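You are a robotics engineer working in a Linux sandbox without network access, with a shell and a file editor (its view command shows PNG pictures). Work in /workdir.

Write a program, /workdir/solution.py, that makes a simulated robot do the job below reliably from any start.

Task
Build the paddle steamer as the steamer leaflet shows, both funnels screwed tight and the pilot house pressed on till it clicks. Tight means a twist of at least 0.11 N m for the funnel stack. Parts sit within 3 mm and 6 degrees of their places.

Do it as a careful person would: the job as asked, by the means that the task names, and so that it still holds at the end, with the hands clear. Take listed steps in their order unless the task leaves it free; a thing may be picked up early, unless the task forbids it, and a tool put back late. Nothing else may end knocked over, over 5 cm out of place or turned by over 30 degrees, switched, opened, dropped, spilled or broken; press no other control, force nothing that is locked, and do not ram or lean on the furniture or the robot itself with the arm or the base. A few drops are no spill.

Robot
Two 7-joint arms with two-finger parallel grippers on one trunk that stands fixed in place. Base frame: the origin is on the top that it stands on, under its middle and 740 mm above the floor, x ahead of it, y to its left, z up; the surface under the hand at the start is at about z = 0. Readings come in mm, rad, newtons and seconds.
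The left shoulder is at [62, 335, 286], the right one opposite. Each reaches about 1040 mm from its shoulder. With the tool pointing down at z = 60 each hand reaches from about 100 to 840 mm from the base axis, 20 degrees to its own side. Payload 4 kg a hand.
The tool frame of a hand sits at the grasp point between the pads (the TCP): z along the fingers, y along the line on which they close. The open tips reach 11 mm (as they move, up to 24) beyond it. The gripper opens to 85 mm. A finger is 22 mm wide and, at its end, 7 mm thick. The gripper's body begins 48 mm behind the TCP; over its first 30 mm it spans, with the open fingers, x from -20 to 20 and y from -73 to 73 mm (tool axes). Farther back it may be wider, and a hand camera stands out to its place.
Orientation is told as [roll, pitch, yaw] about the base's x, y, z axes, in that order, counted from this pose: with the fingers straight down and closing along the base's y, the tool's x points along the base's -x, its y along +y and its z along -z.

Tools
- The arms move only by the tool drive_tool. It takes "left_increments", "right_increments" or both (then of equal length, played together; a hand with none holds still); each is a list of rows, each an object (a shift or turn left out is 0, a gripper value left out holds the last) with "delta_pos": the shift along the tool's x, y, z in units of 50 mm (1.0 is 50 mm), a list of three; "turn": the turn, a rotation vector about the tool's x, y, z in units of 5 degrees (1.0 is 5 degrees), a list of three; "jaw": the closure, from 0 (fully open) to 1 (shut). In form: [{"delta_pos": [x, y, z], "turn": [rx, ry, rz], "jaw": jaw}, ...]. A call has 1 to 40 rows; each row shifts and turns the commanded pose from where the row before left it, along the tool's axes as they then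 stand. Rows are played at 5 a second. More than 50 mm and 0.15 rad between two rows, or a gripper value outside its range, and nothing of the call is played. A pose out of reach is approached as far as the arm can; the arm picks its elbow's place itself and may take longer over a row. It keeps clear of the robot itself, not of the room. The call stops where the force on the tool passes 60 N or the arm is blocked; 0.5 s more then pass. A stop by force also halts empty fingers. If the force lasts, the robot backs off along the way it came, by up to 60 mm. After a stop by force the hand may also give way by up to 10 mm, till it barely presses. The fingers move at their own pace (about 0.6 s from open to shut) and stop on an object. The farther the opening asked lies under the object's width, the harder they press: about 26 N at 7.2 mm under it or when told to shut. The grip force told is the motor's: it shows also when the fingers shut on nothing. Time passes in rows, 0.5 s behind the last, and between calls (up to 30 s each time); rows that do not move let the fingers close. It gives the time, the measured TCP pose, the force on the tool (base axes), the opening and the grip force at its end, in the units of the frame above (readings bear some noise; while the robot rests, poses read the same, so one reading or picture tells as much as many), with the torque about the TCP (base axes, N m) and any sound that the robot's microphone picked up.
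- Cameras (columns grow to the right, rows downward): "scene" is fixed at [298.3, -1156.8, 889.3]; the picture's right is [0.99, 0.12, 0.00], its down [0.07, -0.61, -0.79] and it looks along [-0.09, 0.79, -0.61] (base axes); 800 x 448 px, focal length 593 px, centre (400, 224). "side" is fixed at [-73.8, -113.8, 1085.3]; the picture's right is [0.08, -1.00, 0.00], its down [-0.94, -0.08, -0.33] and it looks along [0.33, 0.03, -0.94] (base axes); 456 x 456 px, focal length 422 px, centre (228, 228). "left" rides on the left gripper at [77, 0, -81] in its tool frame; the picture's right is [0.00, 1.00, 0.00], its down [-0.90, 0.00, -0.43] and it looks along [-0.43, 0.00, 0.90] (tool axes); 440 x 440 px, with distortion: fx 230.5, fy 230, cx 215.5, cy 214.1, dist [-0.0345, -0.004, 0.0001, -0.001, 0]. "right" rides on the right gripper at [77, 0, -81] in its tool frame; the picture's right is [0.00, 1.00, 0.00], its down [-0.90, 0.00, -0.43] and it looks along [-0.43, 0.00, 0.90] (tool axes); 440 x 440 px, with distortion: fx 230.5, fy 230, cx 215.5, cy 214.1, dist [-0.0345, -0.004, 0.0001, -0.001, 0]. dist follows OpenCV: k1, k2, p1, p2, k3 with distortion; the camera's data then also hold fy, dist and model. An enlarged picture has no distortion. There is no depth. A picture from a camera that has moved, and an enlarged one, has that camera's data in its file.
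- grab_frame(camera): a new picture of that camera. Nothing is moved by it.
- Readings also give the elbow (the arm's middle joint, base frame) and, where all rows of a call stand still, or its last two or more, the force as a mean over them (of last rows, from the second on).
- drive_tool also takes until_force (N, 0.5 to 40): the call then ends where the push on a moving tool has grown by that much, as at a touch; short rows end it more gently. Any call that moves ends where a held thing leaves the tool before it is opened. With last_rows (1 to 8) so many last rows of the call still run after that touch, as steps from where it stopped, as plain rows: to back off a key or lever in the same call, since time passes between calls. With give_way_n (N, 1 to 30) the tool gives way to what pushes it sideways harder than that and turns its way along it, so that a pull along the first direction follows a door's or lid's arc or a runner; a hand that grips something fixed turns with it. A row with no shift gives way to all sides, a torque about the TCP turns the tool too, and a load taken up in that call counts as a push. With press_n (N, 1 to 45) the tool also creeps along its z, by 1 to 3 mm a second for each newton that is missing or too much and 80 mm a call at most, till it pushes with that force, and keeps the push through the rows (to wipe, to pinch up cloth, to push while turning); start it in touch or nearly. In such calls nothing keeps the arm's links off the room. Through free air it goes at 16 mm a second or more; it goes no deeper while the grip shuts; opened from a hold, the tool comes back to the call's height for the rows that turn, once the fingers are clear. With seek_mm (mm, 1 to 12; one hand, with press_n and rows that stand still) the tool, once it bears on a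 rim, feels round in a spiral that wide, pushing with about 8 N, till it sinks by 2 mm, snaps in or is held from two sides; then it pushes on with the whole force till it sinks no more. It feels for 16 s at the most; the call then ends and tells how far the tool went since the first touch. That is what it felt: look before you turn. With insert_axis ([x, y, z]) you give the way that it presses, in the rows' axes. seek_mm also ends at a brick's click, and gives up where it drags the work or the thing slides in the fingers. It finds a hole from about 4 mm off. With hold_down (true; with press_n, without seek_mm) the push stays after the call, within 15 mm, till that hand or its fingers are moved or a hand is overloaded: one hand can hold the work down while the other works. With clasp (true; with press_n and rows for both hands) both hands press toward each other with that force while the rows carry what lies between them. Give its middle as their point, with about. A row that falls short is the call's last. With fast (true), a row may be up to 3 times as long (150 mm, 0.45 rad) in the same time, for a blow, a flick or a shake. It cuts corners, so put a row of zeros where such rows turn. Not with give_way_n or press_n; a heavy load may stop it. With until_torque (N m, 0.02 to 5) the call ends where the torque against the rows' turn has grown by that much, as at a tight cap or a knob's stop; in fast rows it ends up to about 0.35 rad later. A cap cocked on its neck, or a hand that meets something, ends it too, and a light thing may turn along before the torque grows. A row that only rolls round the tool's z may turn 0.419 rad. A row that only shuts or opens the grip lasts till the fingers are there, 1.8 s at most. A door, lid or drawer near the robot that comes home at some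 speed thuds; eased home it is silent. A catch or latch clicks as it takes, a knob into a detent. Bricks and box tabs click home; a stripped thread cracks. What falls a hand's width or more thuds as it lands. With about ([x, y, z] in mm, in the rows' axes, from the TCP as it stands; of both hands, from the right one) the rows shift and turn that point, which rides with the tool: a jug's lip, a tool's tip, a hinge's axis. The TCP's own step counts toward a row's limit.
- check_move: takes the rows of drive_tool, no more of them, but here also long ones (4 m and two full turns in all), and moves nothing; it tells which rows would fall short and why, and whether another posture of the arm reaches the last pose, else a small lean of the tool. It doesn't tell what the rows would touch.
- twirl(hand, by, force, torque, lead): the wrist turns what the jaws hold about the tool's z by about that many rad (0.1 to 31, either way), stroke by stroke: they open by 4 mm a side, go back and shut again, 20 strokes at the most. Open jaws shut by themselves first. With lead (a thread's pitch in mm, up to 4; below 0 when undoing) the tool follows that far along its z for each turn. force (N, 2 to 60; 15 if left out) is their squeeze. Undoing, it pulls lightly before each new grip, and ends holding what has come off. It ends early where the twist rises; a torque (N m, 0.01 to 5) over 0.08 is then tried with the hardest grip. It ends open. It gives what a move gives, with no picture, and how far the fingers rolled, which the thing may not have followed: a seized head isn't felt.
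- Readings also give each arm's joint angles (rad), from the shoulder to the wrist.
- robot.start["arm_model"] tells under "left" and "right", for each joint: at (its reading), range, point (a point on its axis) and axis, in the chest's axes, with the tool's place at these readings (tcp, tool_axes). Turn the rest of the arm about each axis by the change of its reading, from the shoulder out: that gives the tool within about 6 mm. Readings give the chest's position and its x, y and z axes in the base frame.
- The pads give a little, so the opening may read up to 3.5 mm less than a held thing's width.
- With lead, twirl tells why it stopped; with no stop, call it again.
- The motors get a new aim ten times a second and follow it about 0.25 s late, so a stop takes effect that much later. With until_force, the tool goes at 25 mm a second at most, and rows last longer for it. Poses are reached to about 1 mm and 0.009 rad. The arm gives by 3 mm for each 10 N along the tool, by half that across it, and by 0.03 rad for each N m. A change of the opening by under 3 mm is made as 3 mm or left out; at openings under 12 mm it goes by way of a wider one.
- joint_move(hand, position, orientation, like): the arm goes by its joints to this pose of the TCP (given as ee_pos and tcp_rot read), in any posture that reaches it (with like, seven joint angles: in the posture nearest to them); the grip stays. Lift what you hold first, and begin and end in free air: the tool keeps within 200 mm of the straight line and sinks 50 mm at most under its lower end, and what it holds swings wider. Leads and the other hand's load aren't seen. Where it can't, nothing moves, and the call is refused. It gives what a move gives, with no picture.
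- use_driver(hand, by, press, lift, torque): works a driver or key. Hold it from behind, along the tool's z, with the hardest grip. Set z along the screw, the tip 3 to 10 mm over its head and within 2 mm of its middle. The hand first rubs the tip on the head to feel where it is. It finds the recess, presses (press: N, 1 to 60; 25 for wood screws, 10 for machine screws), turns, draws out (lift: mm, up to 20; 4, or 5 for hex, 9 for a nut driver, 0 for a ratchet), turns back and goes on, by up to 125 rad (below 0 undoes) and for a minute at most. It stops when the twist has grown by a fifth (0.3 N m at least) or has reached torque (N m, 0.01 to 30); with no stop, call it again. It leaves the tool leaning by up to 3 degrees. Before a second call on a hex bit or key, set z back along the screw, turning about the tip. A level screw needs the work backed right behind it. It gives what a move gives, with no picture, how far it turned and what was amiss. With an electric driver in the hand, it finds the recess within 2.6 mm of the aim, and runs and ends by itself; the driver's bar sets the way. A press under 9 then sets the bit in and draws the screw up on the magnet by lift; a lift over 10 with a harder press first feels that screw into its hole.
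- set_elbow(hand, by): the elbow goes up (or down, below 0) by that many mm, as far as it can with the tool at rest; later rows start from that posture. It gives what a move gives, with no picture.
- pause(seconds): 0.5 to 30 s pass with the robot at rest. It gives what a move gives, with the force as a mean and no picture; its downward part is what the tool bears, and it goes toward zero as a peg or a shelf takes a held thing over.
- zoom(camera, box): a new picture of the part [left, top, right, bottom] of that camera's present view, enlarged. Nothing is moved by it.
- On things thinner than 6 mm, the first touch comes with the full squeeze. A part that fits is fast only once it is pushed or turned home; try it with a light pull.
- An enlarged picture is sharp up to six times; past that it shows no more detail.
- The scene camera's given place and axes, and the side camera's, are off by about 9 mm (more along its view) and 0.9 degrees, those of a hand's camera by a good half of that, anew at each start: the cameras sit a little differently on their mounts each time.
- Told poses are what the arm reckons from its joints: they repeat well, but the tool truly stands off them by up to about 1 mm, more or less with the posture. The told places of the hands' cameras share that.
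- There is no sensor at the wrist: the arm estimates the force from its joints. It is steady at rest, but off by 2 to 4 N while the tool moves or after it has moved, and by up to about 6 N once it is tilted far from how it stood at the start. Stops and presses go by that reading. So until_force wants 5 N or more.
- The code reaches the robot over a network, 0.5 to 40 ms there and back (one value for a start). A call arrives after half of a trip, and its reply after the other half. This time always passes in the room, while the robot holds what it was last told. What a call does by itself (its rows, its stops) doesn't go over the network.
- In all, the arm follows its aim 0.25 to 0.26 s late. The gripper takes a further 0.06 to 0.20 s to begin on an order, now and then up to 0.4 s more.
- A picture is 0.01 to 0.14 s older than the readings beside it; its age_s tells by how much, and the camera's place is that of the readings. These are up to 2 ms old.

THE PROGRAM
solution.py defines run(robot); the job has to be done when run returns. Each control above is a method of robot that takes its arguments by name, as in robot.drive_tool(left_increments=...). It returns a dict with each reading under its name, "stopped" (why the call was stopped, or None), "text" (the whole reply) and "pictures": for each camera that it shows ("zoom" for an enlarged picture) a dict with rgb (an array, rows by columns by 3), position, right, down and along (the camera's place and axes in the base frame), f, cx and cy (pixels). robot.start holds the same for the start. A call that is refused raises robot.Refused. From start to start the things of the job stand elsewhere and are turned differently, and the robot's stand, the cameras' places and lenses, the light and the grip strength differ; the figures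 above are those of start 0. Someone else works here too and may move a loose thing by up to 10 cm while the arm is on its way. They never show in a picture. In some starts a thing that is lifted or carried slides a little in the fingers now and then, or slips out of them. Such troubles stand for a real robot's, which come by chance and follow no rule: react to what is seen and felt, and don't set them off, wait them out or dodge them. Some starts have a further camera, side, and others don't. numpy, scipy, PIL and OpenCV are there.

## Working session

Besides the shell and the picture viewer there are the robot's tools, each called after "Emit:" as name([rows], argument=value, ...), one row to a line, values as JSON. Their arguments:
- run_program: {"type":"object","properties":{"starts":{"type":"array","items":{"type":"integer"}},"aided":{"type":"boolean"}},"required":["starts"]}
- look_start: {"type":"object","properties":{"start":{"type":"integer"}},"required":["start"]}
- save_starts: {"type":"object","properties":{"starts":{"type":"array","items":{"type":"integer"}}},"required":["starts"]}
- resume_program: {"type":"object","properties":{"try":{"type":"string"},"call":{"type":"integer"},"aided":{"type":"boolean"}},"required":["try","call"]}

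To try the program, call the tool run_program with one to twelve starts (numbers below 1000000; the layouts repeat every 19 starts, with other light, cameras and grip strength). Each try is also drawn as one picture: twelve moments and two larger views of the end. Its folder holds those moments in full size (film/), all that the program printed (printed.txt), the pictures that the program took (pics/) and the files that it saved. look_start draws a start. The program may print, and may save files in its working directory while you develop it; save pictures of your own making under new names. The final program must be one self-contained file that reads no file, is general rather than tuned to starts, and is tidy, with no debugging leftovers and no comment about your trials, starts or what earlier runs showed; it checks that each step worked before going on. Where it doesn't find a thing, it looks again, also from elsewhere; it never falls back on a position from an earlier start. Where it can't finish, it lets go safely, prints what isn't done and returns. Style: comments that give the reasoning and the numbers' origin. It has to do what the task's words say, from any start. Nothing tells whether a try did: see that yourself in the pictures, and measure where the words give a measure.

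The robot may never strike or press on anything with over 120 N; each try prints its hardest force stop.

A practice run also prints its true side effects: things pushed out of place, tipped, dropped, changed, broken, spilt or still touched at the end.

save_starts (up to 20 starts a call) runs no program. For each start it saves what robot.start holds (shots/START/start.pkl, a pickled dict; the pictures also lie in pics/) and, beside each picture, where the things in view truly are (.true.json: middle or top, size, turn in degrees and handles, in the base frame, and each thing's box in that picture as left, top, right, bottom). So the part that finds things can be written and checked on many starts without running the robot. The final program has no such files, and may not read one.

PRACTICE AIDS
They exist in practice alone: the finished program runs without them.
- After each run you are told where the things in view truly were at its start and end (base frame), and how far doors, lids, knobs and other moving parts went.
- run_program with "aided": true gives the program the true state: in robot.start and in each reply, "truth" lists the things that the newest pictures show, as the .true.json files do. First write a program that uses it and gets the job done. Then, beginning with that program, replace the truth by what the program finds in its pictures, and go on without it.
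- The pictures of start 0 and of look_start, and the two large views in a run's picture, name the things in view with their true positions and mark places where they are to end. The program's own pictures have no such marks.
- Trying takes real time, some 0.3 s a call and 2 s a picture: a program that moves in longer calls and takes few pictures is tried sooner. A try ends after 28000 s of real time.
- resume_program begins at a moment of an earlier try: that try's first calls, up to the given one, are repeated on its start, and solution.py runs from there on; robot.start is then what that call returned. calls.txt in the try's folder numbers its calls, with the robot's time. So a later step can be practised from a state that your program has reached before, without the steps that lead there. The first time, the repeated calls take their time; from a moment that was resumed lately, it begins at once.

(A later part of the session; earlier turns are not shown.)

```bash
cd /workdir && cat src/a_geometry.py src/b_shape.py src/c_parts.py
```

```text
import collections
import contextlib
import copy
import functools
import itertools

import cv2
import numpy as np
from scipy import ndimage
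from scipy.spatial.transform import Rotation

X, Y, Z = np.eye(3)
rad = np.radians


# ----------------------------------------------------------------------------------------------
# Geometry. Lengths are in mm; a pose is a 4 x 4 matrix, and most helpers take stacks of them.
# ----------------------------------------------------------------------------------------------

def norm(v):
    return np.linalg.norm(v, axis=-1)


def unit(v):
    return v / np.maximum(norm(v), 1e-9)[..., None]


def wrap(angle):
    return (angle + np.pi) % (2 * np.pi) - np.pi


def rot(axis, angle):
    """Rotation matrices about one axis."""
    k = np.cross(np.eye(3), unit(np.asarray(axis, float)))
    angle = np.asarray(angle, float)[..., None, None]
    return np.eye(3) + np.sin(angle) * k + (1 - np.cos(angle)) * (k @ k)


def pose(position=(0, 0, 0), axes=np.eye(3)):
    position, axes = np.asarray(position, float), np.asarray(axes, float)
    out = np.zeros(np.broadcast_shapes(position.shape[:-1], axes.shape[:-2]) + (4, 4))
    out[..., :3, :3], out[..., :3, 3], out[..., 3, 3] = axes, position, 1
    return out


def inverse(T):
    return np.linalg.inv(T)


def apply(T, points):
    return points @ np.swapaxes(T[..., :3, :3], -1, -2) + T[..., None, :3, 3]


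def shifted(T, offset):
    return pose(offset) @ T


def nudged(T, step):
    """T moved by step[:3] and turned about its own origin by the rotation vector step[3:]."""
    return pose(T[..., :3, 3] + step[..., :3], Rotation.from_rotvec(step[..., 3:]).as_matrix() @ T[..., :3, :3])


def difference(A, B):
    """The step that nudges B onto A."""
    turn = Rotation.from_matrix(A[..., :3, :3] @ np.swapaxes(B[..., :3, :3], -1, -2)).as_rotvec()
    return np.concatenate([A[..., :3, 3] - B[..., :3, 3], turn], -1)


def swing(a, b):
    """The smallest rotation that turns the direction a onto b."""
    axis = np.cross(a, b)
    return rot(axis if norm(axis) > 1e-6 else np.cross(a, [0.6, 0.8, 0.1]), np.arctan2(norm(axis), np.dot(a, b)))


def degrees_between(a, b):
    return np.degrees(np.arccos(np.clip(np.sum(unit(a) * unit(b), -1), -1, 1)))


class Solids:
    """A set of boxes and (elliptic) cylinders, for clearances and for lines of sight."""

    def __init__(self, poses=(), halves=(), round_=()):
        self.poses = np.reshape(np.array(poses, float), (-1, 4, 4))
        self.halves = np.reshape(np.array(halves, float), (-1, 3))
        self.round = np.array(round_, bool)

    def __add__(self, other):
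        return Solids(np.concatenate([self.poses, other.poses]), np.concatenate([self.halves, other.halves]),
                      np.concatenate([self.round, other.round]))

    def at(self, T):
        return Solids(T @ self.poses, self.halves, self.round)

    def only(self, keep):
        return Solids(self.poses[keep], self.halves[keep], self.round[keep])

    def local(self, points):
        """The points in each solid's own frame: (..., solids, 3)."""
        axes = self.poses[:, :3, :3]
        flat = points @ axes.transpose(1, 0, 2).reshape(3, -1)
        return flat.reshape(points.shape[:-1] + (len(axes), 3)) - np.einsum('si,sij->sj', self.poses[:, :3, 3], axes)

    def distances(self, points):
        """Signed distance of each point from each solid."""
        p = np.abs(self.local(points))
        x, y, z = np.moveaxis(p - self.halves, -1, 0)
        a, b = self.halves[:, 0], self.halves[:, 1]
        u, v = p[..., 0] / a, p[..., 1] / b + 1e-9
        size = np.hypot(u, v)
        side = np.where(self.round, size * (size - 1) / np.hypot(u / a, v / b),
                        np.hypot(np.maximum(x, 0), np.maximum(y, 0)) + np.minimum(np.maximum(x, y), 0))
        return np.hypot(np.maximum(side, 0), np.maximum(z, 0)) + np.minimum(np.maximum(side, z), 0)

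    def clearance(self, points, radii=0.0, reach=40.0):
        """For each ball its distance from the nearest solid, counted up to reach."""
        flat = points.reshape(-1, 3)
        radii = np.broadcast_to(radii, points.shape[:-1]).ravel()
        best = np.full(len(flat), float(reach))
        extents = np.einsum('sij,sj->si', np.abs(self.poses[:, :3, :3]), self.halves) + reach
        low, high = (flat - radii[:, None]).T.copy(), (flat + radii[:, None]).T.copy()
        for k, (centre, extent) in enumerate(zip(self.poses[:, :3, 3], extents)):
            near = np.flatnonzero(low[2] < centre[2] + extent[2])
            for i in (0, 1):
                near = near[(low[i, near] < centre[i] + extent[i]) & (high[i, near] > centre[i] - extent[i])]
            if len(near):
                best[near] = np.minimum(best[near], self.only([k]).distances(flat[near])[:, 0] - radii[near])
        return best.reshape(points.shape[:-1])

    def near(self, eye, points):
        """The solids that may lie between the eye and the points, judged by their bounding balls."""
        if not len(points):
            return Solids()
        middle = points.mean(0)
        way, centres = eye - middle, self.poses[:, :3, 3] - middle
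        off = centres - np.clip(centres @ way / (way @ way), 0, 1)[:, None] * way
        return self.only(norm(off) < norm(self.halves) + norm(points - middle).max())

    def hide(self, eye, points, shrink=0.0):
        """Which of the points cannot be seen from the eye."""
        halves = self.halves - shrink
        keep = (halves > 0).all(1)
        solids, halves = self.only(keep), halves[keep]
        start = solids.local(points) / halves
        way = solids.local(eye) / halves - start + 1e-9
        t0, t1 = (-1 - start) / way, (1 - start) / way
        enter, leave = np.minimum(t0, t1), np.maximum(t0, t1)
        a = (way[..., :2] ** 2).sum(-1)
        b = (way[..., :2] * start[..., :2]).sum(-1)
        root = np.sqrt(np.maximum(b * b - a * ((start[..., :2] ** 2).sum(-1) - 1), 0))
        enter = np.maximum(enter.max(-1), np.where(solids.round, (-b - root) / a, 0))
        leave = np.minimum(leave.min(-1), np.where(solids.round, (-b + root) / a, 1))
        return (np.maximum(enter, 0) < np.minimum(leave, 1)).any(-1)


def block(low, high, round_=False):
    low, high = np.array(low, float), np.array(high, float)
    return Solids(pose((low + high) / 2), (high - low) / 2, [round_])


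def rod(a, b, radius):
    return Solids(pose((a + b) / 2, swing(Z, unit(b - a))), [radius, radius, norm(b - a) / 2], [True])


# ----------------------------------------------------------------------------------------------
# Shapes. A part is a list of pieces; its edges and its coloured surface follow from that list.
# ----------------------------------------------------------------------------------------------

class Piece:
    """A box or a cylinder that runs along its own z from z0 to z1. taper scales its top face.
    A piece of paint (a window, the mouth of a hole) shows in pictures but is not in the way."""

    def __init__(self, colour, x, y, z0, z1, half_x, half_y, round_, taper=(1, 1), axes=np.eye(3), paint=False):
        self.colour, self.round, self.paint = colour, round_, paint
        self.pose = pose(axes=axes) @ pose([x, y, (z0 + z1) / 2])
        self.half = np.array([half_x, half_y, (z1 - z0) / 2], float)
        self.taper = np.array(taper, float)
        self.runs_into = {}  # the next sections of a turned part, below (-1) and above (1)

    def at(self, T):
        piece = copy.copy(self)
        piece.pose = T @ self.pose
        return piece

    def section(self, z):
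        return self.half[:2] * (1 + (self.taper - 1) * (z[..., None] / self.half[2] + 1) / 2)

    def contains(self, points):
        p = apply(inverse(self.pose), points)
        uv = np.abs(p[:, :2]) / np.maximum(self.section(p[:, 2]), 1e-6)
        return (np.abs(p[:, 2]) < self.half[2]) & ((norm(uv) if self.round else uv.max(1)) < 1)

    def wall(self, uv, outward, z):
        """Points and normals of the side wall, at the places uv of the unit outline."""
        size = np.maximum(self.section(z), 1e-3)
        flat = unit(outward / size)
        slope = (flat * uv * self.half[:2] * (self.taper - 1)).sum(-1) / (2 * self.half[2])
        return np.c_[uv * size, z], unit(np.c_[flat, -slope])

    def outline(self, step):
        """Places round the unit outline, their outward directions and their spacing in mm."""
        if self.round:
            count = max(12, 4 * round(np.pi * self.half[:2].mean() / 2 / step))
            angle = (np.arange(count) + 0.5) * 2 * np.pi / count
            uv = np.c_[np.cos(angle), np.sin(angle)]
            return uv, uv, norm(uv[:, ::-1] * self.half[:2]) * 2 * np.pi / count
        rows = []
        for axis, sign in itertools.product((0, 1), (-1, 1)):
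            along = spread(1, step / self.half[1 - axis])
            outward = sign * np.eye(2)[axis]
            rows += [(*(outward + t * np.eye(2)[1 - axis]), *outward, 2 * self.half[1 - axis] / len(along))
                     for t in along]
        rows = np.array(rows)
        return rows[:, :2], rows[:, 2:4], rows[:, 4]

    def edges(self, step):
        """Rows of (point, the normals of the two faces that meet there), and which of them are soft:
        mere bends in a turned part, which show only where they form its outline."""
        uv, outward, _ = self.outline(step)
        rows, soft = [], []
        for sign in (-1, 1):
            points, normals = self.wall(uv, outward, np.full(len(uv), sign * self.half[2]))
            other = self.runs_into.get(sign)
            beyond = other.wall(uv, outward, np.zeros(len(uv)))[1] if other else np.tile(sign * Z, (len(uv), 1))
            rows.append(np.stack([points, normals, beyond], 1))
            soft += [bool(other) and other.colour == self.colour] * len(uv)
        if not self.round:
            z = spread(self.half[2], step)
            for corner in itertools.product((-1, 1), (-1, 1)):
                uv = np.tile(corner, (len(z), 1))
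                points, first = self.wall(uv, uv * [1, 0], z)
                rows.append(np.stack([points, first, self.wall(uv, uv * [0, 1], z)[1]], 1))
        rows = np.concatenate(rows) @ self.pose[:3, :3].T
        rows[:, 0] += self.pose[:3, 3]
        return rows, np.pad(soft, (0, len(rows) - len(soft)))

    def surface(self, step):
        """Points, normals and areas that cover the piece."""
        uv, outward, length = self.outline(step)
        levels = spread(self.half[2], step)
        rows = [np.c_[np.hstack(self.wall(uv, outward, np.full(len(uv), z))), length * 2 * self.half[2] / len(levels)]
                for z in levels]
        for sign in (-1, 1):
            size = self.section(np.array(sign * self.half[2]))
            xy = np.array(list(itertools.product(spread(size[0], step), spread(size[1], step))))
            area = 4 * size.prod() / len(xy)
            xy = xy[norm(xy / np.maximum(size, 1e-6)) < (1 if self.round else 2)]
            rows.append(np.c_[xy, np.tile([sign * self.half[2], 0, 0, sign, area], (len(xy), 1))])
        rows = np.concatenate(rows)
        return apply(self.pose, rows[:, :3]), rows[:, 3:6] @ self.pose[:3, :3].T, rows[:, 6]


def spread(half, step):
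    """The middles of equal cells, about step long, that fill the range from -half to half."""
    count = max(1, round(2 * half / step))
    return ((np.arange(count) + 0.5) / count * 2 - 1) * half


def box(colour, x0, x1, y0, y1, z0, z1, **more):
    return Piece(colour, (x0 + x1) / 2, (y0 + y1) / 2, z0, z1, abs(x1 - x0) / 2, abs(y1 - y0) / 2, False, **more)


def turned(colours, profile, x=0, y=0, **more):
    """A part off the lathe, from its (z, radius) profile; in one colour, or with one for each section."""
    pieces = [Piece(colour, x, y, z0, z1, r0, r0, True, (r1 / r0, r1 / r0), **more)
              for colour, (z0, r0), (z1, r1) in zip(np.resize(colours, len(profile)), profile, profile[1:])]
    for below, above in zip(pieces, pieces[1:]):
        below.runs_into[1], above.runs_into[-1] = above, below
    return pieces


class Shape:
    """What the cameras can see of a part, and what is in the way of the hand."""

    def __init__(self, pieces, step):
        self.pieces, self.step = pieces, step
        bodies = [p for p in pieces if not p.paint]
        self.solids = Solids([p.pose for p in bodies], [p.half * [*np.maximum(p.taper, 1), 1] for p in bodies],
                             [p.round for p in bodies])
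        self.core = Solids(self.solids.poses, [p.half * [*np.minimum(p.taper, 1), 1] for p in bodies],
                           self.solids.round)
        self.outlines = [(p.colour, p.edges(step)[0][:, 0]) for p in bodies]
        edges, skin = [], []
        for piece in pieces:
            rows, soft = piece.edges(step)
            p, a, b = rows[:, 0], 0.2 * rows[:, 1], 0.2 * rows[:, 2]
            # No edge shows where a face runs on into another piece of the same colour.
            alike = [other for other in pieces if other is not piece and other.colour == piece.colour]
            seam = self.inside(p + 0.5 * a - 2 * b, alike) | self.inside(p + 0.5 * b - 2 * a, alike)
            keep = ~self.inside(p + a + b, bodies) if piece.paint else soft | ~seam
            edges.append((rows[keep], soft[keep], np.full(keep.sum(), piece.colour)))
            points, normals, areas = piece.surface(2 * step)
            bare = ~self.inside(points + 0.03 * normals, [other for other in pieces if other is not piece])
            skin.append((points[bare], normals[bare], areas[bare], np.full(bare.sum(), piece.colour)))
        self.edges, self.soft, self.edge_colours = map(np.concatenate, zip(*edges))
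        self.points, self.normals, self.areas, self.colours = map(np.concatenate, zip(*skin))
        self.corners = self.edges[:, 0]
        self.middle = (self.corners.min(0) + self.corners.max(0)) / 2
        self.radius = norm(self.corners - self.middle).max()
        limbs = [(piece.pose, z, piece.section(z)[0], piece.half[0] * (piece.taper[0] - 1) / (2 * piece.half[2]),
                  piece.colour) for piece in bodies if piece.round and piece.half[0] == piece.half[1]
                 for z in spread(piece.half[2], step)]
        self.limbs = [np.array(column) for column in zip(*limbs)]

    @staticmethod
    def inside(points, pieces):
        return np.any([np.zeros(len(points), bool)] + [piece.contains(points) for piece in pieces], 0)

    def contour(self, eye):
        """The edges that face an eye (in the part's frame): points, tangents, outward directions
        (zero for a crease between two visible faces) and colours."""
        points, first, second = np.moveaxis(self.edges, 1, 0)
        sight = unit(eye - points)
        facing = np.stack([(first * sight).sum(1), (second * sight).sum(1)])
        outward = (first + second) * (facing.min(0) < 0)[:, None]
        keep = np.where(self.soft, facing.prod(0) < 0, facing.max(0) > 0.12)
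        out = [[points[keep]], [unit(np.cross(first, second))[keep]], [outward[keep]], [self.edge_colours[keep]]]
        if self.limbs:
            # The outline of a turned piece lies where its normal is square to the line of sight.
            poses, z, radius, slope, colours = self.limbs
            local = np.einsum('nij,ni->nj', poses[:, :3, :3], eye - poses[:, :3, 3])
            cosine = (radius - slope * (z - local[:, 2])) / np.maximum(norm(local[:, :2]), 1e-6)
            keep = np.abs(cosine) < 0.9
            for sign in (-1, 1):
                angle = np.arctan2(local[:, 1], local[:, 0]) + sign * np.arccos(np.clip(cosine, -1, 1))
                radial = np.c_[np.cos(angle), np.sin(angle), 0 * angle]
                rows = np.stack([radial * radius[:, None] + z[:, None] * Z, unit(radial * slope[:, None] + Z), radial])
                rows = np.einsum('nij,knj->kni', poses[:, :3, :3], rows)
                rows[0] += poses[:, :3, 3]
                for target, column in zip(out, [*rows, colours]):
                    target.append(column[keep])
        points, tangents, outward, colours = map(np.concatenate, out)
        seen = ~self.core.hide(eye, points, 0.25)
        return points[seen], tangents[seen], outward[seen], colours[seen]


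# ----------------------------------------------------------------------------------------------
# The kit. All sizes are measured on the parts; their places and their order are the leaflet's.
# A part's x runs towards the bow and its z upwards, as it sits in the finished steamer.
# ----------------------------------------------------------------------------------------------

TABLE, BOARD, BLUE, WHITE, WOOD, ORANGE, YELLOW, RED, BROWN, BLACK, PANE = range(11)
POSTS = (-54, -2)  # the two threaded posts along the hull, 10 mm thick
POST_TOP = 108.2
THREAD_PITCH = 3.0
LEVELS = np.array([0.0, 9.0, 17.0, 24.0])  # the heights of the table, the boards, their rails and the hull
ALONG_Y = rot(X, -np.pi / 2)
QUARTERS = rot(Z, rad([0, 90, 180, 270]))
ANY_TURN = rot(Z, rad(np.arange(0, 360, 15)))
HALF_TURNS = np.array([np.eye(3), rot(Z, np.pi), rot(X, np.pi), rot(Y, np.pi)])


class Pinch:
    """Two opposite faces that the jaws can hold. They close along the y of axes; places (x, z) are where
    the pads can touch, and aims are the places at which the finger tips are aimed. A hold has to cover
    at least that share of the places that a pad can cover. leans: the fingers' angles from straight down."""

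    def __init__(self, width, places, aims, axes=np.eye(3), least=0.2, leans=range(0, 360, 15)):
        self.width, self.least = width, least
        self.tools = np.concatenate([axes @ rot(Y, rad(leans)) @ flip for flip in HALF_TURNS[2:]])
        self.places, self.aims = (np.array([(x, 0, z) for x in xs for z in zs], float) @ axes.T
                                  for xs, zs in (places, aims))


class Kind:
    """A kind of part.
    colour     what to look for first
    rests      the directions that can point up when it lies, by how many quarter turns they are from upright
    same       turns about its middle that change nothing; alike: turns that change little in a picture
    seatings   turns that it may have on its seat
    entry      how far above its seat it first meets the posts, peg or socket that guide it"""

    def __init__(self, name, pieces, step, colour, rests, pinches=(), same=HALF_TURNS[:1], alike=HALF_TURNS[:1],
                 entry=0.0):
        self.name, self.colour, self.rests, self.pinches, self.entry = name, colour, rests, pinches, entry
        self.shape = Shape(pieces, step)
        self.round = len(same) >= len(ANY_TURN)
        middle = self.shape.middle * (Z if self.round else 1)
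        self.same, self.alike = (pose(middle - turns @ middle, turns) for turns in (same, alike))
        self.seatings = self.same


def mouth(radius, z, x=0, y=0, colour=BLACK):
    return turned(colour, [(z - 0.05, radius), (z + 0.05, radius)], x, y, paint=True)


def peg(radius, z0, z1, x, y=0, chamfer=1.5):
    return turned(WOOD, [(z0, radius), (z1 - chamfer, radius), (z1, radius - min(chamfer, 1.4))], x, y)


def round_pinches(width, z0, z1, **more):
    return [Pinch(width, ([0], np.arange(z0, z1 + 0.1)), ([0], np.arange(z0 + 2, z1, 5.0)), axes, 0.45, **more)
            for axes in ANY_TURN[:12]]


def end_pinch(z0, z1, radius):
    """Holds a lying round part by its two ends, to fetch it away from a wall."""
    pinch = Pinch(z1 - z0, (spread(radius, 2), spread(radius, 2)), ([0], [-3]), rot(X, np.pi / 2), least=0.6)
    pinch.places[:, 2] = pinch.aims[:, 2] = (z0 + z1) / 2
    return pinch


def hull_kind():
    pieces = [box(BLUE, -92.2, 87.5, -38, 38, 0, 24), Piece(BLUE, 87.5, 0, 0, 24, 72.5, 38, True), *peg(3, 24, 34, 144)]
    for side in (-1, 1):
        pieces += [box(BLUE, -160, -92.2, side * 24.2, side * 38, 0, 24), *mouth(10.2, 24, 106, side * 16, BLUE)]
        pieces += [Piece(WOOD, -135.3 + x, side * 31, 24, 41, 5.1, 7, False, (0.65, 1)) for x in (-8.65, 8.65)]
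    for x in POSTS:
        pieces += peg(5, 24, POST_TOP, x, chamfer=3.3)
    return Kind("hull", pieces, 3, BLUE, [[Z]], alike=HALF_TURNS[:2])


def storey_kind(name, colour, size, seat, nose=0.0, panes=None, more=()):
    """A block or a deck that slides down over both posts. panes: count, spacing, width, foot and head."""
    (a, b), height, holes = np.array(size[:2]) / 2, size[2], [x - seat[0] for x in POSTS]
    pieces = [box(colour, -a, a - nose, -b, b, 0, height), *more]
    pieces += [piece for x in holes for z in (0, height) for piece in mouth(5.4, z, x)]
    places, aims = spread(a, 3), np.arange(-32.0, 33, 8)
    pinches = [Pinch(2 * b, (places[places < a - nose], spread(height / 2, 1.5) + height / 2),
                     (aims, np.arange(height - 5.0, 0, -10)), least=0.15)]
    if nose:
        pieces.append(Piece(colour, a - nose, 0, 0, height, nose, b, True))
        return Kind(name, pieces, 3, colour, [[Z]], pinches, alike=HALF_TURNS[:2], entry=POST_TOP - seat[2])
    count, spacing, width, foot, head = panes
    pieces += [box(PANE, x - width / 2, x + width / 2, y - 0.05, y + 0.05, foot, head, paint=True)
               for x in spread(count * spacing / 2, spacing) for y in (-b, b)]
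    # A block that has tumbled is righted by way of standing on its end, held near the other end.
    ends = [-a + 20, a - 20]
    pinches += [Pinch(2 * b, (places, spread(height / 2, 3) + height / 2), (ends, [height / 2])),
                Pinch(height, (places, spread(b, 3)), (ends, [0]), rot(X, np.pi / 2))]
    pinches[-1].places[:, 2] = pinches[-1].aims[:, 2] = height / 2
    return Kind(name, pieces, 3, colour, [[Z], [X, -X], [Y, -Y, -Z]], pinches, alike=HALF_TURNS,
                entry=POST_TOP - seat[2])


def wheel_kind():
    pieces = [box(RED, -25, 25, -22, 22, -1.9, 1.9, axes=rot(Y, rad(22.5 + 45 * k))) for k in range(4)]
    pieces += turned(RED, [(-22, 12.2), (22, 12.2)], axes=ALONG_Y)
    pieces += turned(WOOD, [(-38, 2.1), (-37, 3), (-22, 3)], axes=ALONG_Y)
    pieces += turned(WOOD, [(22, 3), (37, 3), (38, 2.1)], axes=ALONG_Y)
    # It is held across its diameter, where each pad lies on the edges of two paddles. Where it lies too
    # close to a wall for that, it is first fetched out by the ends of its axle.
    ends = Pinch(76, ([-1, 1], [-1, 1]), ([0], [-3]), least=0.9)
    across = Pinch(47.6, (spread(22, 3), [-9.5, 9.5]), ([0], [-9, 0]), QUARTERS[1], least=0.7)
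    spins = rot(Y, rad(np.arange(0, 360, 15)))
    spins = np.concatenate([spins, spins @ HALF_TURNS[1]])
    kind = Kind("paddle wheel", pieces, 2, RED, [[Z], [0.82 * Y + 0.57 * Z]], [across, ends], same=spins[::3],
                alike=rot(Y, rad([0, 15, -15])), entry=19)
    kind.seatings = pose(axes=spins)
    return kind


def barrel_kind():
    half = [(6, 10.7), (8, 10.15), (14, 9.4), (15, 8.5)]
    pieces = turned([BROWN, BROWN, BLACK, BROWN, BROWN, BLACK, BROWN, BROWN],
                    [(-z, radius) for z, radius in reversed(half)] + [(0, 11.3)] + half)
    return Kind("barrel", pieces, 1.5, BROWN, [[Z, -Z], [X]], [*round_pinches(22.4, -6, 6), end_pinch(-15, 15, 6)],
                same=np.concatenate([ANY_TURN, ANY_TURN @ HALF_TURNS[2]]),
                alike=np.concatenate([HALF_TURNS[:1], ANY_TURN[:12:3] @ rot(Y, np.pi / 2)]), entry=5.5)


def funnel_kind():
    pieces = turned([BLACK, RED, BLACK, BLACK, BLACK, BLACK],
                    [(0, 11), (36, 11), (42, 11.1), (44, 11.1), (49.7, 13), (52.2, 13), (53, 12.5)]) + mouth(5.35, 0)
    # It is held aslant by its shaft to stand it up, and from above by its crown to screw it on.
    pinches = round_pinches(22, 8, 42, leans=np.r_[30:151:15, 210:331:15]) + round_pinches(26, 44, 53, leans=[0])
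    return Kind("funnel", pieces, 1.5, RED, [[Z], [unit(X + 0.04 * Z)], [-Z]], [*pinches, end_pinch(0, 53, 8)], same=ANY_TURN,
                alike=HALF_TURNS[::2], entry=12)


def house_kind():
    pieces = [box(WHITE, -13, 13, -13, 13, 0, 26), box(RED, -14.9, 14.9, -14.9, 14.9, 26, 30), *mouth(4.9, 0)]
    pieces += [box(PANE, -9, 9, 12.95, 13.05, 12, 22, paint=True, axes=axes) for axes in QUARTERS]
    pinches = [Pinch(30, (spread(15, 2), [26.5, 28, 29.5]), ([-8, 0, 8], [28, 18]), axes) for axes in QUARTERS[:2]]
    return Kind("pilot house", pieces, 1.5, RED, [[Z], [unit(X + 0.07 * Z)], [-Z]], pinches, same=QUARTERS, entry=9)


def flagstaff_kind():
    pieces = turned(WOOD, [(0, 7), (16, 7), (19.2, 2.5), (70, 2.5)]) + mouth(3.25, 0)
    pieces.append(box(RED, 52.5, 68, -1, 1, 2.5, 23.8, taper=(0.02, 1), axes=rot(Y, -np.pi / 2)))
    return Kind("flagstaff", pieces, 1.5, WOOD, [[Z], [Y, -Y, -X]], round_pinches(14, 0, 16),
                alike=QUARTERS, entry=10)


def board_kind():
    pieces = [box(BOARD, -130, 130, -140, 140, 0, 9), *peg(3, 9, 18, 85, 95)]
    pieces += [box(WOOD, x - 4.5, x + 4.5, -45, 35, 9, 17) for x in (-40, 45)]
    return Kind("board", pieces, 6, BOARD, [[Z]], alike=QUARTERS)


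HULL, TRAY, WHEEL, BARREL = hull_kind(), board_kind(), wheel_kind(), barrel_kind()
FUNNEL, HOUSE, FLAGSTAFF = funnel_kind(), house_kind(), flagstaff_kind()
SEATS = {"saloon": (-7, 0, 24), "deck": (-4.5, 0, 54), "berth": (-8, 0, 62), "roof": (-3, 0, 88)}
SALOON = storey_kind("saloon block", WHITE, (140, 52, 30), SEATS["saloon"], panes=(6, 22, 12, 13, 25))
DECK = storey_kind("promenade deck", ORANGE, (165, 60, 8), SEATS["deck"], nose=18.4)
BERTH = storey_kind("berth block", YELLOW, (124, 42, 26), SEATS["berth"], panes=(5, 24, 11, 11, 21))
ROOF = storey_kind("roof", RED, (150, 56, 8), SEATS["roof"], nose=17.2, more=peg(4, 8, 17, 47))


@functools.cache
def steamer_kind(parts):
    """The hull with parts that are built in, as one rigid shape."""
    pieces = HULL.shape.pieces + [piece.at(part.seat) for part in parts for piece in part.kind.shape.pieces]
    return Kind("steamer", pieces, HULL.shape.step, BLUE, HULL.rests, alike=HALF_TURNS[:2])


# The leaflet's steps in their order, with each part's seat in the hull's frame.
STEPS = [(BARREL, (106, 16, 33.5)), (BARREL, (106, -16, 33.5)), (WHEEL, (-135.3, 0, 30)),
         (SALOON, SEATS["saloon"]), (DECK, SEATS["deck"]), (BERTH, SEATS["berth"]), (ROOF, SEATS["roof"]),
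         (FUNNEL, (POSTS[0], 0, 96)), (FUNNEL, (POSTS[1], 0, 96)), (FLAGSTAFF, (144, 0, 24)), (HOUSE, (44, 0, 96))]
```

```bash
cd /workdir && cat src/e_arm.py src/g_plan.py
```

```text
# ----------------------------------------------------------------------------------------------
# The robot: kinematics, the room that it takes up, and its moves.
# ----------------------------------------------------------------------------------------------

TOOL_DOWN = np.diag([-1.0, 1.0, -1.0])  # the tool's axes at roll = pitch = yaw = 0
CAMERA_MOUNT = pose([77, 0, -81], np.c_[Y, unit(np.array([-0.9, 0, -0.43])), unit(np.array([-0.43, 0, 0.9]))])
FULL_OPEN = 85.0
SWIVELS = rad([0, -20, 20, -42, 42, -68, 68])  # the elbow's places to choose from; 0 is straight up
ELBOW_UP = np.array([0, 0.3, 0, 1.5, 0, 1.0, 0])
PARKED = np.array([0, -0.5, 0, 1.1, 0, 1.5, 0])  # folded up above its own foot, out of the other's way
LIMIT_MARGIN = 0.09  # rad kept from every joint's end


class Trouble(Exception):
    """A step did not go as planned; the caller looks again and tries anew."""


class NoWay(Trouble):
    """The arm can't get where it is wanted."""


def closure(gap):
    return float(np.clip(1 - gap / FULL_OPEN, 0, 1))


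def tip_reach(gap):
    """How far the finger tips stand beyond the TCP: they swing on 57 mm links, from 11 mm (open) to 24."""
    return 24 - 57.15 + np.sqrt(57.15 ** 2 - (np.asarray(gap) / 2 - 5.3) ** 2)


def finger_balls(gap):
    """Rows (x, y, z, radius) in the tool frame. A pad is 22 x 37 mm and 7 thick at its end, 13 farther up."""
    tip, rows = tip_reach(gap), []
    for side in (-1, 1):
        for x in (-11, 0, 11):
            rows += [(x, side * (gap / 2 + y), tip, 0) for y in (0, 7)]
            rows += [(x, side * (gap / 2 + y), tip - z, 0) for y in (0, 13) for z in (7, 17, 27, 36)]
        rows += [(x, side * (gap / 2 + 3.5), tip - 3.5, 3.5) for x in (-5.5, 5.5)]
        rows += [(x, side * (gap / 2 + 6.5), tip - z, 6.5) for x in (-4.5, 4.5) for z in (12, 22, 32)]
        knuckle, elbow = np.array([side * (gap / 2 + 16), tip - 49]), np.array([side * (48 + gap / 8), -62 - gap / 8])
        rows += [(x, *(knuckle + (elbow - knuckle) * t), 14) for x in (-5, 5) for t in (0, 0.5, 1)]
    return np.array(rows, float)


# Palm, gripper body and wrist, plug box, camera with its bracket, and the wrist's housing.
BODY_BALLS = np.array([(x, y, -54.5, 6.5) for x in (-13.5, 0, 13.5) for y in (-13, 0, 13)]
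                      + [(0, y, -73, 20) for y in (-20, 0, 20)] + [(0, 0, z, 40) for z in (-112, -140, -175, -210, -250)]
                      + [(-40, 0, -88, 22), (-40, 0, -104, 22), (81, 0, -95, 24), (50, 0, -110, 15),
                         (58, 22, -165, 32), (58, -22, -165, 32)], float)
LINK_RADII = np.array([52, 52, 52, 60, 70, 55, 48, 45, 48, 58.0])  # five balls on each of upper arm and forearm


def hand_balls(gap):
    return np.vstack([finger_balls(gap), BODY_BALLS])


def hand_screen(gap, play=3.0):
    """The hand as its own camera sees it. The two fingers may stand off to one side together, by up to 2.5 mm."""
    tip = tip_reach(gap)
    screen = block([-23, -42, -100], [23, 42, -46])
    for side in (-1, 1):
        for x, inner, outer, z0, z1 in ((12, -play, 17, -38, 0.7), (20, -4, 34, -62, -36), (20, -30, 36, -90, -56)):
            ys = sorted([side * (gap / 2 + inner), side * (gap / 2 + outer)])
            screen += block([-x, ys[0], tip + z0], [x, ys[1], tip + z1])
    return screen


class Arm:
    """One arm: its model from robot.start, its latest readings and its camera's calibration."""

    def __init__(self, start, name):
        self.name = name
        model = start["arm_model"][name]
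        points = np.vstack([model["point"], model["tcp"]])
        axes, tool = unit(np.array(model["axis"])), np.array(model["tool_axes"]).T
        for i in reversed(range(7)):  # turn the model back to all joints at zero: the arm stands straight up
            back = rot(axes[i], -model["at"][i])
            points[i + 1:] = (points[i + 1:] - points[i]) @ back.T + points[i]
            axes[i + 1:], tool = axes[i + 1:] @ back.T, back @ tool
        self.points, self.axes, self.tool_axes = points + start["chest position"], np.round(axes), np.round(tool)
        self.low, self.high = np.array(model["range"]).T
        self.shoulder = np.array([*self.points[0, :2], self.points[1, 2]])
        self.side = np.sign(self.shoulder[1])
        self.roll_sign = self.axes[6] @ self.tool_axes[:, 2]  # how the last joint turns the tool about its z
        self.foot = rod(self.shoulder * [1, 1, 0], self.shoulder, 50)
        self.column = self.foot + rod(self.shoulder - 70 * Z, self.shoulder + 50 * Z, 72)
        self.camera_error, self.balance = np.zeros(6), np.ones(3)
        self.held = self.grip = self.width = None  # the thing in the hand, its pose in the tool frame, its width there
        lens = start["pictures"][name]
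        self.focal, self.centre, self.picture_size = lens["f"], np.array([lens["cx"], lens["cy"]]), len(lens["rgb"])
        self.read(start)
        self.aim = self.tool  # the commanded pose; rows count from it, and the tool scatters round it by 0.3 mm

    def read(self, reply):
        if self.name + "_ee_pos" in reply:
            turn = Rotation.from_euler("xyz", reply[self.name + "_tcp_rot"]).as_matrix()
            self.tool = pose(reply[self.name + "_ee_pos"], turn @ TOOL_DOWN)
            self.joints = np.array(reply[self.name + "_joint angles"], float)
            self.gap = float(np.clip(reply[self.name + "_finger_gap"], 0, FULL_OPEN))
            self.squeeze = float(reply[self.name + "_finger_force"])
            self.moment = np.array(reply[self.name + "_moment"], float)

    def forward(self, q):
        """A point on each joint, the joints' axes and the tool's pose."""
        turn, points, axes = np.eye(3), [np.broadcast_to(self.points[0], q.shape[:-1] + (3,))], []
        for i in range(7):
            turn = turn @ rot(self.axes[i], q[..., i])
            axes.append(turn @ self.axes[i])
            points.append(points[-1] + turn @ (self.points[i + 1] - self.points[i]))
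        return np.stack(points[:7], -2), np.stack(axes, -2), pose(points[7], turn @ self.tool_axes)

    def solve(self, tool, swivel):
        """Joint angles in closed form, leaving out the links' few mm of side offset. NaN: out of reach."""
        upper, fore, hand = np.diff(self.points[[1, 3, 5, 7], 2])
        line = tool[..., :3, 3] - hand * tool[..., :3, 2] - self.shoulder
        length, line = norm(line), unit(line)
        bend = np.arccos(np.clip((length ** 2 - upper ** 2 - fore ** 2) / (2 * upper * fore), -1, 1))
        lift = np.arctan2(fore * np.sin(bend), upper + fore * np.cos(bend))[..., None]
        aside = unit(np.cross(Z, line))
        out = np.cos(swivel)[..., None] * np.cross(line, aside) + np.sin(swivel)[..., None] * aside
        z, y = line * np.cos(lift) + out * np.sin(lift), np.cross(out, line)
        shoulder = np.stack([np.cross(y, z), y, z], -1)
        wrist = np.swapaxes(shoulder @ rot(Y, bend), -1, -2) @ tool[..., :3, :3] @ self.tool_axes.T
        signs = self.axes.sum(1)

        def angles(m, joints):  # z-y-z angles; of the two solutions the one whose first joint is turned less
            t = np.stack([np.arctan2(m[..., 1, 2], m[..., 0, 2]), np.arccos(np.clip(m[..., 2, 2], -1, 1)),
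                          np.arctan2(m[..., 2, 1], -m[..., 2, 0])], -1)
            flip = np.abs(t[..., :1]) > np.where(t[..., 1:2] > 0.6, 2.4, np.pi / 2)
            return np.where(flip, wrap(t * [1, -1, 1] + [np.pi, 0, np.pi]), t) * signs[joints]

        bend = np.where(bend > 0.25, bend, np.nan) + 0 * swivel
        return np.concatenate([angles(shoulder, slice(0, 3)), bend[..., None], angles(wrist, slice(4, 7))], -1)

    def follow(self, q, tool, steps=5):
        """The posture near q that puts the tool at a pose (damped least squares)."""
        for _ in range(steps):
            points, axes, now = self.forward(q)
            rows = np.concatenate([np.cross(axes, now[..., None, :3, 3] - points) / 300, axes], -1)
            error = difference(tool, now) / [300, 300, 300, 1, 1, 1]
            normal = np.swapaxes(rows, -1, -2) @ rows + 1e-4 * np.eye(6)
            q = q + np.clip((rows @ np.linalg.solve(normal, error[..., None]))[..., 0], -0.4, 0.4)
        return q

    def slack(self, q):
        return np.minimum(q - self.low, self.high - q).min(-1)

    def link_balls(self, points):
        t = np.linspace(0.2, 1, 5)[:, None]
        return np.concatenate([points[..., [a], :] * (1 - t) + points[..., [b], :] * t for a, b in ((1, 3), (3, 5))], -2)

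    def links(self, q):
        p = self.forward(q)[0]
        return self.column + rod(p[1], p[3] + 60 * unit(p[3] - p[1]), 72) + rod(p[3], p[5] + 55 * unit(p[5] - p[3]), 62)

    def body(self, q):
        """The whole arm, as an obstacle for the other one."""
        p, _, tool = self.forward(q)
        return (self.links(q) + rod(p[5], tool[:3, 3] - 130 * tool[:3, 2], 52)
                + (block([-58, -55, -200], [102, 55, -72]) + block([-22, -75, -90], [22, 75, 24])).at(tool))

    @property
    def balls(self):
        """The hand with what it holds."""
        load = apply(self.grip, self.held.kind.shape.corners[::5]) if self.held else np.zeros((0, 3))
        return np.vstack([hand_balls(self.gap), np.c_[load, np.zeros(len(load))]])

    def hand_clearance(self, tool, balls, solids):
        return (solids + self.column).clearance(apply(tool, balls[:, :3]), balls[:, 3]).min(-1)

    def link_clearance(self, q, solids):
        """Clearance of upper arm and forearm from the solids, and of the hand from its own upper arm."""
        points, _, tool = self.forward(q)
        links = self.link_balls(points)
        own = norm(apply(tool, BODY_BALLS[:, :3])[..., None, :] - links[..., None, :5, :])
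        own = (own - BODY_BALLS[:, 3:] - LINK_RADII[:5]).min((-1, -2))
        return np.minimum(solids.clearance(links, LINK_RADII).min(-1), own)

    def postures(self, strokes, solids, start=None):
        """For each stroke (tool poses along a short straight move) the best posture at its first pose, and
        a cost that counts joint travel, swivel and nearness to limits; infinite where there is none."""
        start = self.joints if start is None else start
        q = self.solve(strokes[:, None], SWIVELS[:, None])
        with np.errstate(invalid="ignore"):
            slack = self.slack(q).min(-1)
            good = (slack > LIMIT_MARGIN) & (np.abs(q - q[:, :, :1]).max((-1, -2)) < 1.0)
        cost = np.full(good.shape, np.inf)
        if good.any():
            room = self.link_clearance(q[good], solids).min(-1)
            travel = np.abs(q[:, :, 0] - np.reshape(start, (-1, 1, 7)))[good].max(-1)
            straight_wrist = np.maximum(0.35 - np.abs(q[good][..., 5]).min(-1), 0)
            cost[good] = np.where(room > 15, 0.25 * travel + 0.3 * np.abs(SWIVELS * good)[good] + 3 * straight_wrist
                                  + 3 * np.maximum(0.3 - slack[good], 0) + (40 - np.minimum(room, 40)) / 50, np.inf)
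        best, rows = cost.argmin(1), np.arange(len(strokes))
        return q[rows, best, 0], cost[rows, best]

    def route(self, goal, solids, rng):
        """Postures to pass, with straight lines in joint space between them, or None."""
        balls = self.balls

        def clearance(q):
            return np.minimum(self.link_clearance(q, solids), self.hand_clearance(self.forward(q)[2], balls, solids))

        ends = np.array([self.joints, goal])
        end_room, known = clearance(ends), {}

        def free(a, b):
            if (a.tobytes(), b.tobytes()) not in known:
                q = np.linspace(a, b, int(np.abs(a - b).max() / 0.035) + 3)
                # Ask for 25 mm, but less close to an end that has less itself.
                wanted = np.minimum(25, (end_room - 2 + 40 * np.abs(q[:, None] - ends).max(-1)).min(-1))
                known[a.tobytes(), b.tobytes()] = bool((clearance(q) > wanted).all())
            return known[a.tobytes(), b.tobytes()]

        def stops(q, count):
            """The tool drawn up or back, the arm folded, and some postures at random on the way to that."""
            tool = self.forward(q)[2]
            back = [shifted(tool, way) for way in (60 * Z, 150 * Z, -90 * tool[:3, 2], [-80, 0, 200])]
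            heading = np.arctan2(*(tool[:3, 3] - self.shoulder)[1::-1]) * self.axes[0, 2]
            folded = np.array([[turn, -0.2, 0, 1.75, 0, 1.3, q[6]] for turn in (heading, 0)] + [[*PARKED[:6], q[6]]])
            chance = q + (folded[1] - q) * rng.uniform(0.1, 1, (count, 1)) + rng.normal(0, 0.2, (count, 7))
            found = [*self.follow(np.tile(q, (4, 1)), np.array(back), 8), *folded, *chance]
            return [[]] + [[stop] for stop in found if self.slack(stop) > LIMIT_MARGIN]

        for count in (0, 15):
            pairs = itertools.product(stops(self.joints, count), stops(goal, count))
            routes = [[self.joints, *a, *b, goal] for a, b in pairs]
            for route in sorted(routes, key=lambda r: (np.abs(np.diff(r, axis=0)).max(1) + 0.3).sum()):
                legs = list(zip(route, route[1:]))
                if all(free(a, b) for a, b in legs[::2] + legs[1::2]):
                    return route[1:]
        return None


class Robot:
    """The robot's controls, with poses in the base frame."""

    def __init__(self, robot):
        self.robot = robot
        self.arms = [Arm(robot.start, name) for name in ("left", "right")]
        self.clicked = False  # a catch has been heard to take

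    def other(self, arm):
        return self.arms[arm is self.arms[0]]

    def call(self, arm, control, **arguments):
        try:
            reply = getattr(self.robot, control)(**arguments)
        except self.robot.Refused as refusal:
            raise NoWay(f"{control} was refused: {refusal}") from None
        arm.read(reply)
        self.clicked |= any(sound in str(reply.get("heard")) for sound in ("click", "snap"))
        if reply["stopped"] or norm(arm.aim[:3, 3] - arm.tool[:3, 3]) > 2.5:
            arm.aim = arm.tool
        if arm.held and arm.gap < arm.width - 6:
            thing, arm.held = arm.held, None
            thing.pose, thing.lost = arm.tool @ arm.grip, True
            raise Trouble(f"the {thing.kind.name} slipped out of the fingers")
        return reply

    def swing_to(self, arm, goal):
        """Along a straight line in joint space. Long lines go in parts, so that joint_move, which keeps
        the tool near a straight line in space, has no cause to take another way. A line that it
        refuses is tried in shorter parts."""
        last = 20
        for _ in range(24):
            q = np.linspace(arm.joints, goal, 21)
            path = arm.forward(q)[2][:, :3, 3]
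            while last > 2 and (norm(path[:last + 1] - np.linspace(path[0], path[last], last + 1)).max() > 110
                                or path[:last + 1, 2].min() < min(path[0, 2], path[last, 2]) - 30):
                last -= 2
            tool = arm.forward(q[last])[2]
            angles = Rotation.from_matrix(tool[:3, :3] @ TOOL_DOWN).as_euler("xyz")
            try:
                reply = self.call(arm, "joint_move", hand=arm.name, position=tool[:3, 3].tolist(),
                                  orientation=angles.tolist(), like=q[last].tolist())
            except NoWay:
                if last < 2:
                    raise
                last = 2 * last // 3
                continue
            if reply["stopped"] or norm(arm.tool[:3, 3] - tool[:3, 3]) > 6:
                raise Trouble(f"the {arm.name} arm was stopped on its way: {reply['stopped']}")
            arm.aim = tool
            if last == 20:
                return
            last = 20
        raise NoWay(f"the {arm.name} arm got stuck on its way")

    def rows(self, arm, rows, **options):
        return self.call(arm, "drive_tool", **{arm.name + "_increments": rows}, **options)

    def drive(self, arm, *tools, step=20.0, gap=None, **options):
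        """Straight through the given tool poses, by step mm a row. Tells whether it was stopped."""
        path = [arm.aim]
        for tool in tools:
            start, change = path[-1], difference(tool, path[-1])
            count = int(max(norm(change[:3]) / step, norm(change[3:]) / 0.1)) + 1
            path += [nudged(start, change * (k + 1) / count) for k in range(count)]
        rows = [{"delta_pos": (move[:3, 3] / 50).tolist(),
                 "turn": (Rotation.from_matrix(move[:3, :3]).as_rotvec(degrees=True) / 5).tolist()}
                for move in inverse(path[:-1]) @ path[1:]]
        if gap is not None:
            rows[0]["jaw"] = closure(gap)
        for first in range(0, len(rows), 40):
            arm.aim = path[min(first + 40, len(rows))]
            if self.rows(arm, rows[first:first + 40], **options)["stopped"]:
                return True
        return False

    def jaws(self, arm, gap):
        self.rows(arm, [{"jaw": closure(gap)}])

# ----------------------------------------------------------------------------------------------
# Planning: how to hold a part so that the hand has room both where it lies and where it goes.
# The hand comes down on a part, and puts it down, along a vertical stroke.
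# ----------------------------------------------------------------------------------------------

Plan = collections.namedtuple("Plan", "cost arm thing tool width goal")
MARGINS = (8.0, 5.5, 3.5, 2.0)  # how far each open pad may stand off the part
LEAST_ROOM = 1.5  # round the fingers, in a plan; as it is carried out, that much may be used up
HEADROOM = 28.0  # over the tallest thing, for all moves across the table


@functools.cache
def grips(kind):
    """Every way to hold a kind: tool poses in the part's frame, the widths held, and costs for holds
    that cover little of the part or lie far from its middle."""
    found = []
    for pinch in kind.pinches:
        tip, balls = tip_reach(pinch.width), hand_balls(pinch.width)
        tools = pose(pinch.aims[:, None, None], pinch.tools[:, None]) @ pose(np.outer([-1.5, 0, 1, 3.5, 6, 9] - tip, Z))
        tools = tools.reshape(-1, 4, 4)
        places = apply(inverse(tools), pinch.places)
        inside = np.minimum(11 - np.abs(places[..., 0]), 18.5 - np.abs(places[..., 2] - (tip - 18.5)))
        touch = np.clip(inside / 4, 0, 1)  # a place near the pad's rim is soon lost
        cover = touch.sum(1) / touch.sum(1).max()
        lever = norm(touch @ pinch.places / (touch.sum(1)[:, None] + 1e-9) - kind.shape.middle * Z)
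        keep = cover >= pinch.least
        keep[keep] = kind.shape.solids.clearance(apply(tools[keep], balls[:, :3]), balls[:, 3], 1).min(1) > -0.6
        found.append((tools[keep], np.full(keep.sum(), pinch.width), 0.35 / cover[keep] + lever[keep] / 25))
    return [np.concatenate(column) for column in zip(*found)]


def tilt(tools):
    return degrees_between(tools[..., :3, 2], -Z)


def risen(tools, balls, top):
    """The tool poses lifted till all the balls have headroom over a height."""
    lowest = (apply(tools, balls[:, :3])[..., 2] - balls[:, 3]).min(-1)
    return shifted(tools, np.maximum(top + HEADROOM - lowest, 0)[..., None] * Z)


def room_round(tools, gap, solids):
    """The hand's least clearance on its way down to these poses. All but the fingers wants 3 mm more."""
    balls = hand_balls(gap)
    points = apply(tools, balls[:, :3])[..., None, :, :] + np.outer([0, 14, 35], Z)[:, None]
    return solids.clearance(points, balls[:, 3] + 3 * (balls[:, 3] > 6.5), 6).min((-1, -2))


def opening(tools, width, solids, least=0.0):
    """For each tool pose the best gap for the open jaws, and a cost for being cramped."""
    shut = room_round(tools, width, solids)
    costs = np.full((len(MARGINS), len(tools)), np.inf)
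    for cost, margin in zip(costs, MARGINS):
        todo = (shut > least) & (costs.min(0) > 2 / margin)
        room = np.minimum(shut[todo], room_round(tools[todo], min(width + 2 * margin, FULL_OPEN), solids))
        cost[todo] = np.where(room > least, 2 / margin + 2 / np.maximum(room, 1) - 0.33, np.inf)
    margins = np.where(costs.min(0) < np.inf, np.array(MARGINS)[costs.argmin(0)], min(MARGINS))
    return np.minimum(width + 2 * margins, FULL_OPEN), costs.min(0)


def stroke_costs(arm, tools, widths, solids, top, least=0.0, start=None):
    """What strokes down to these tool poses cost the arm and the hand; infinite where they can't be made."""
    high = risen(tools, hand_balls(FULL_OPEN), top + 30)
    q, costs = arm.postures(np.stack([high, nudged(tools, difference(high, tools) / 2), tools], 1), solids, start)
    costs[arm.hand_clearance(high, hand_balls(40), solids) < 8] = np.inf
    for width in np.unique(widths):
        rows = (widths == width) & (costs < np.inf)
        costs[rows] += opening(tools[rows], width, solids + arm.column, least)[1]
    return q, costs


def slant_cost(tools):
    """For a leaning tool, and for a camera that sees the finger tips at a flat angle."""
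    sight = tools[..., :3, :3] @ (22 * Z - CAMERA_MOUNT[:3, 3])
    return (tilt(tools) / 35) ** 2 + np.maximum(degrees_between(sight, -Z) - 45, 0) / 60


def best_plan(arm, thing, goals, goal_costs, solids, top, most_tilt, rng):
    """The cheapest way for this arm to bring a thing to one of the goal poses, or None. The tool may
    lean by most_tilt degrees: the first where it takes the thing, the second where it puts it."""
    tools, widths, costs = grips(thing.kind)
    picks = thing.pose @ tools
    # Pads that don't close level would have to get under the part.
    keep = (tilt(picks) < most_tilt[0]) & (np.abs(picks[:, 2, 1]) < 0.45)
    tools, widths, picks = tools[keep], widths[keep], picks[keep]
    costs = costs[keep] + slant_cost(picks) + 3 * np.abs(picks[:, 2, 1]) + norm(thing.middle - arm.shoulder) / 150
    puts = goals[:, None] @ tools
    put_costs = goal_costs[:, None] + slant_cost(puts) + 3 * np.abs(puts[..., 2, 1])
    put_costs[(tilt(puts) > most_tilt[1]) | (np.abs(puts[..., 2, 1]) > 0.52)] = np.inf
    useful = put_costs.min(0) < np.inf
    q = np.zeros((len(tools), 7))
    q[useful], pick_costs = stroke_costs(arm, picks[useful], widths[useful], solids, top, LEAST_ROOM)
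    costs[useful] += pick_costs
    totals, best = (put_costs + costs).ravel(), None
    order = np.argsort(totals + rng.uniform(0, 0.3, len(totals)))[:min(np.isfinite(totals).sum(), 12000)]
    for first in range(0, len(order), 500):
        chunk = order[first:first + 500]
        if best and (best.cost < totals[chunk[0]] + 1 or first >= 3000):
            break
        goal, grip = np.unravel_index(chunk, put_costs.shape)
        cost = totals[chunk] + stroke_costs(arm, puts[goal, grip], widths[grip], solids, top, LEAST_ROOM, q[grip])[1]
        k = cost.argmin()
        if cost[k] < (best.cost if best else np.inf):
            best = Plan(cost[k], arm, thing, tools[grip[k]], widths[grip[k]], goals[goal[k]])
    return best


def free_places(thing, rank, things, room, arms):
    """Poses in which a thing would rest on a flat, roomy spot of the table or a board, with their costs."""
    kind, others = thing.kind, [other for other in things if other is not thing]
    ground = room + solids_of(others) + arms[0].column + arms[1].column
    spots = np.array(list(itertools.product(np.arange(140, 460, 20), np.arange(-560, 680, 20), (0, 9))), float)
    patch = np.concatenate([ANY_TURN[:, 0] * share * (kind.shape.radius + 4) for share in (0.1, 0.4, 0.7, 1)])
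    spots = spots[(ground.clearance(spots[:, None] + patch + 3 * Z, reach=3).min(1) > 2)
                  & (ground.clearance(spots[:, None] + patch - Z, reach=3).max(1) < 0)]
    space = ground.clearance(spots + 100 * Z, reach=100) + solids_of(
        other for other in others if other.kind is not TRAY).clearance(spots, kind.shape.radius, 80)
    costs = (180 - space) / 40 + norm(spots - thing.middle) / 300
    chosen = []
    while len(chosen) < 6 and costs.min(initial=np.inf) < np.inf:
        chosen.append((spots[costs.argmin()], costs.min()))
        costs[norm(spots - chosen[-1][0]) < 70] = np.inf
    goals = []
    for axes in [turn @ swing(up, Z) for up in kind.rests[rank] for turn in ANY_TURN[::2]]:
        foot = np.r_[(axes @ kind.shape.middle)[:2], (kind.shape.corners @ axes[2]).min()]
        goals += [(pose(spot - foot, axes), cost) for spot, cost in chosen]
    if not goals:
        raise Trouble(f"there is no free place for the {kind.name}")
    return map(np.array, zip(*goals))
```

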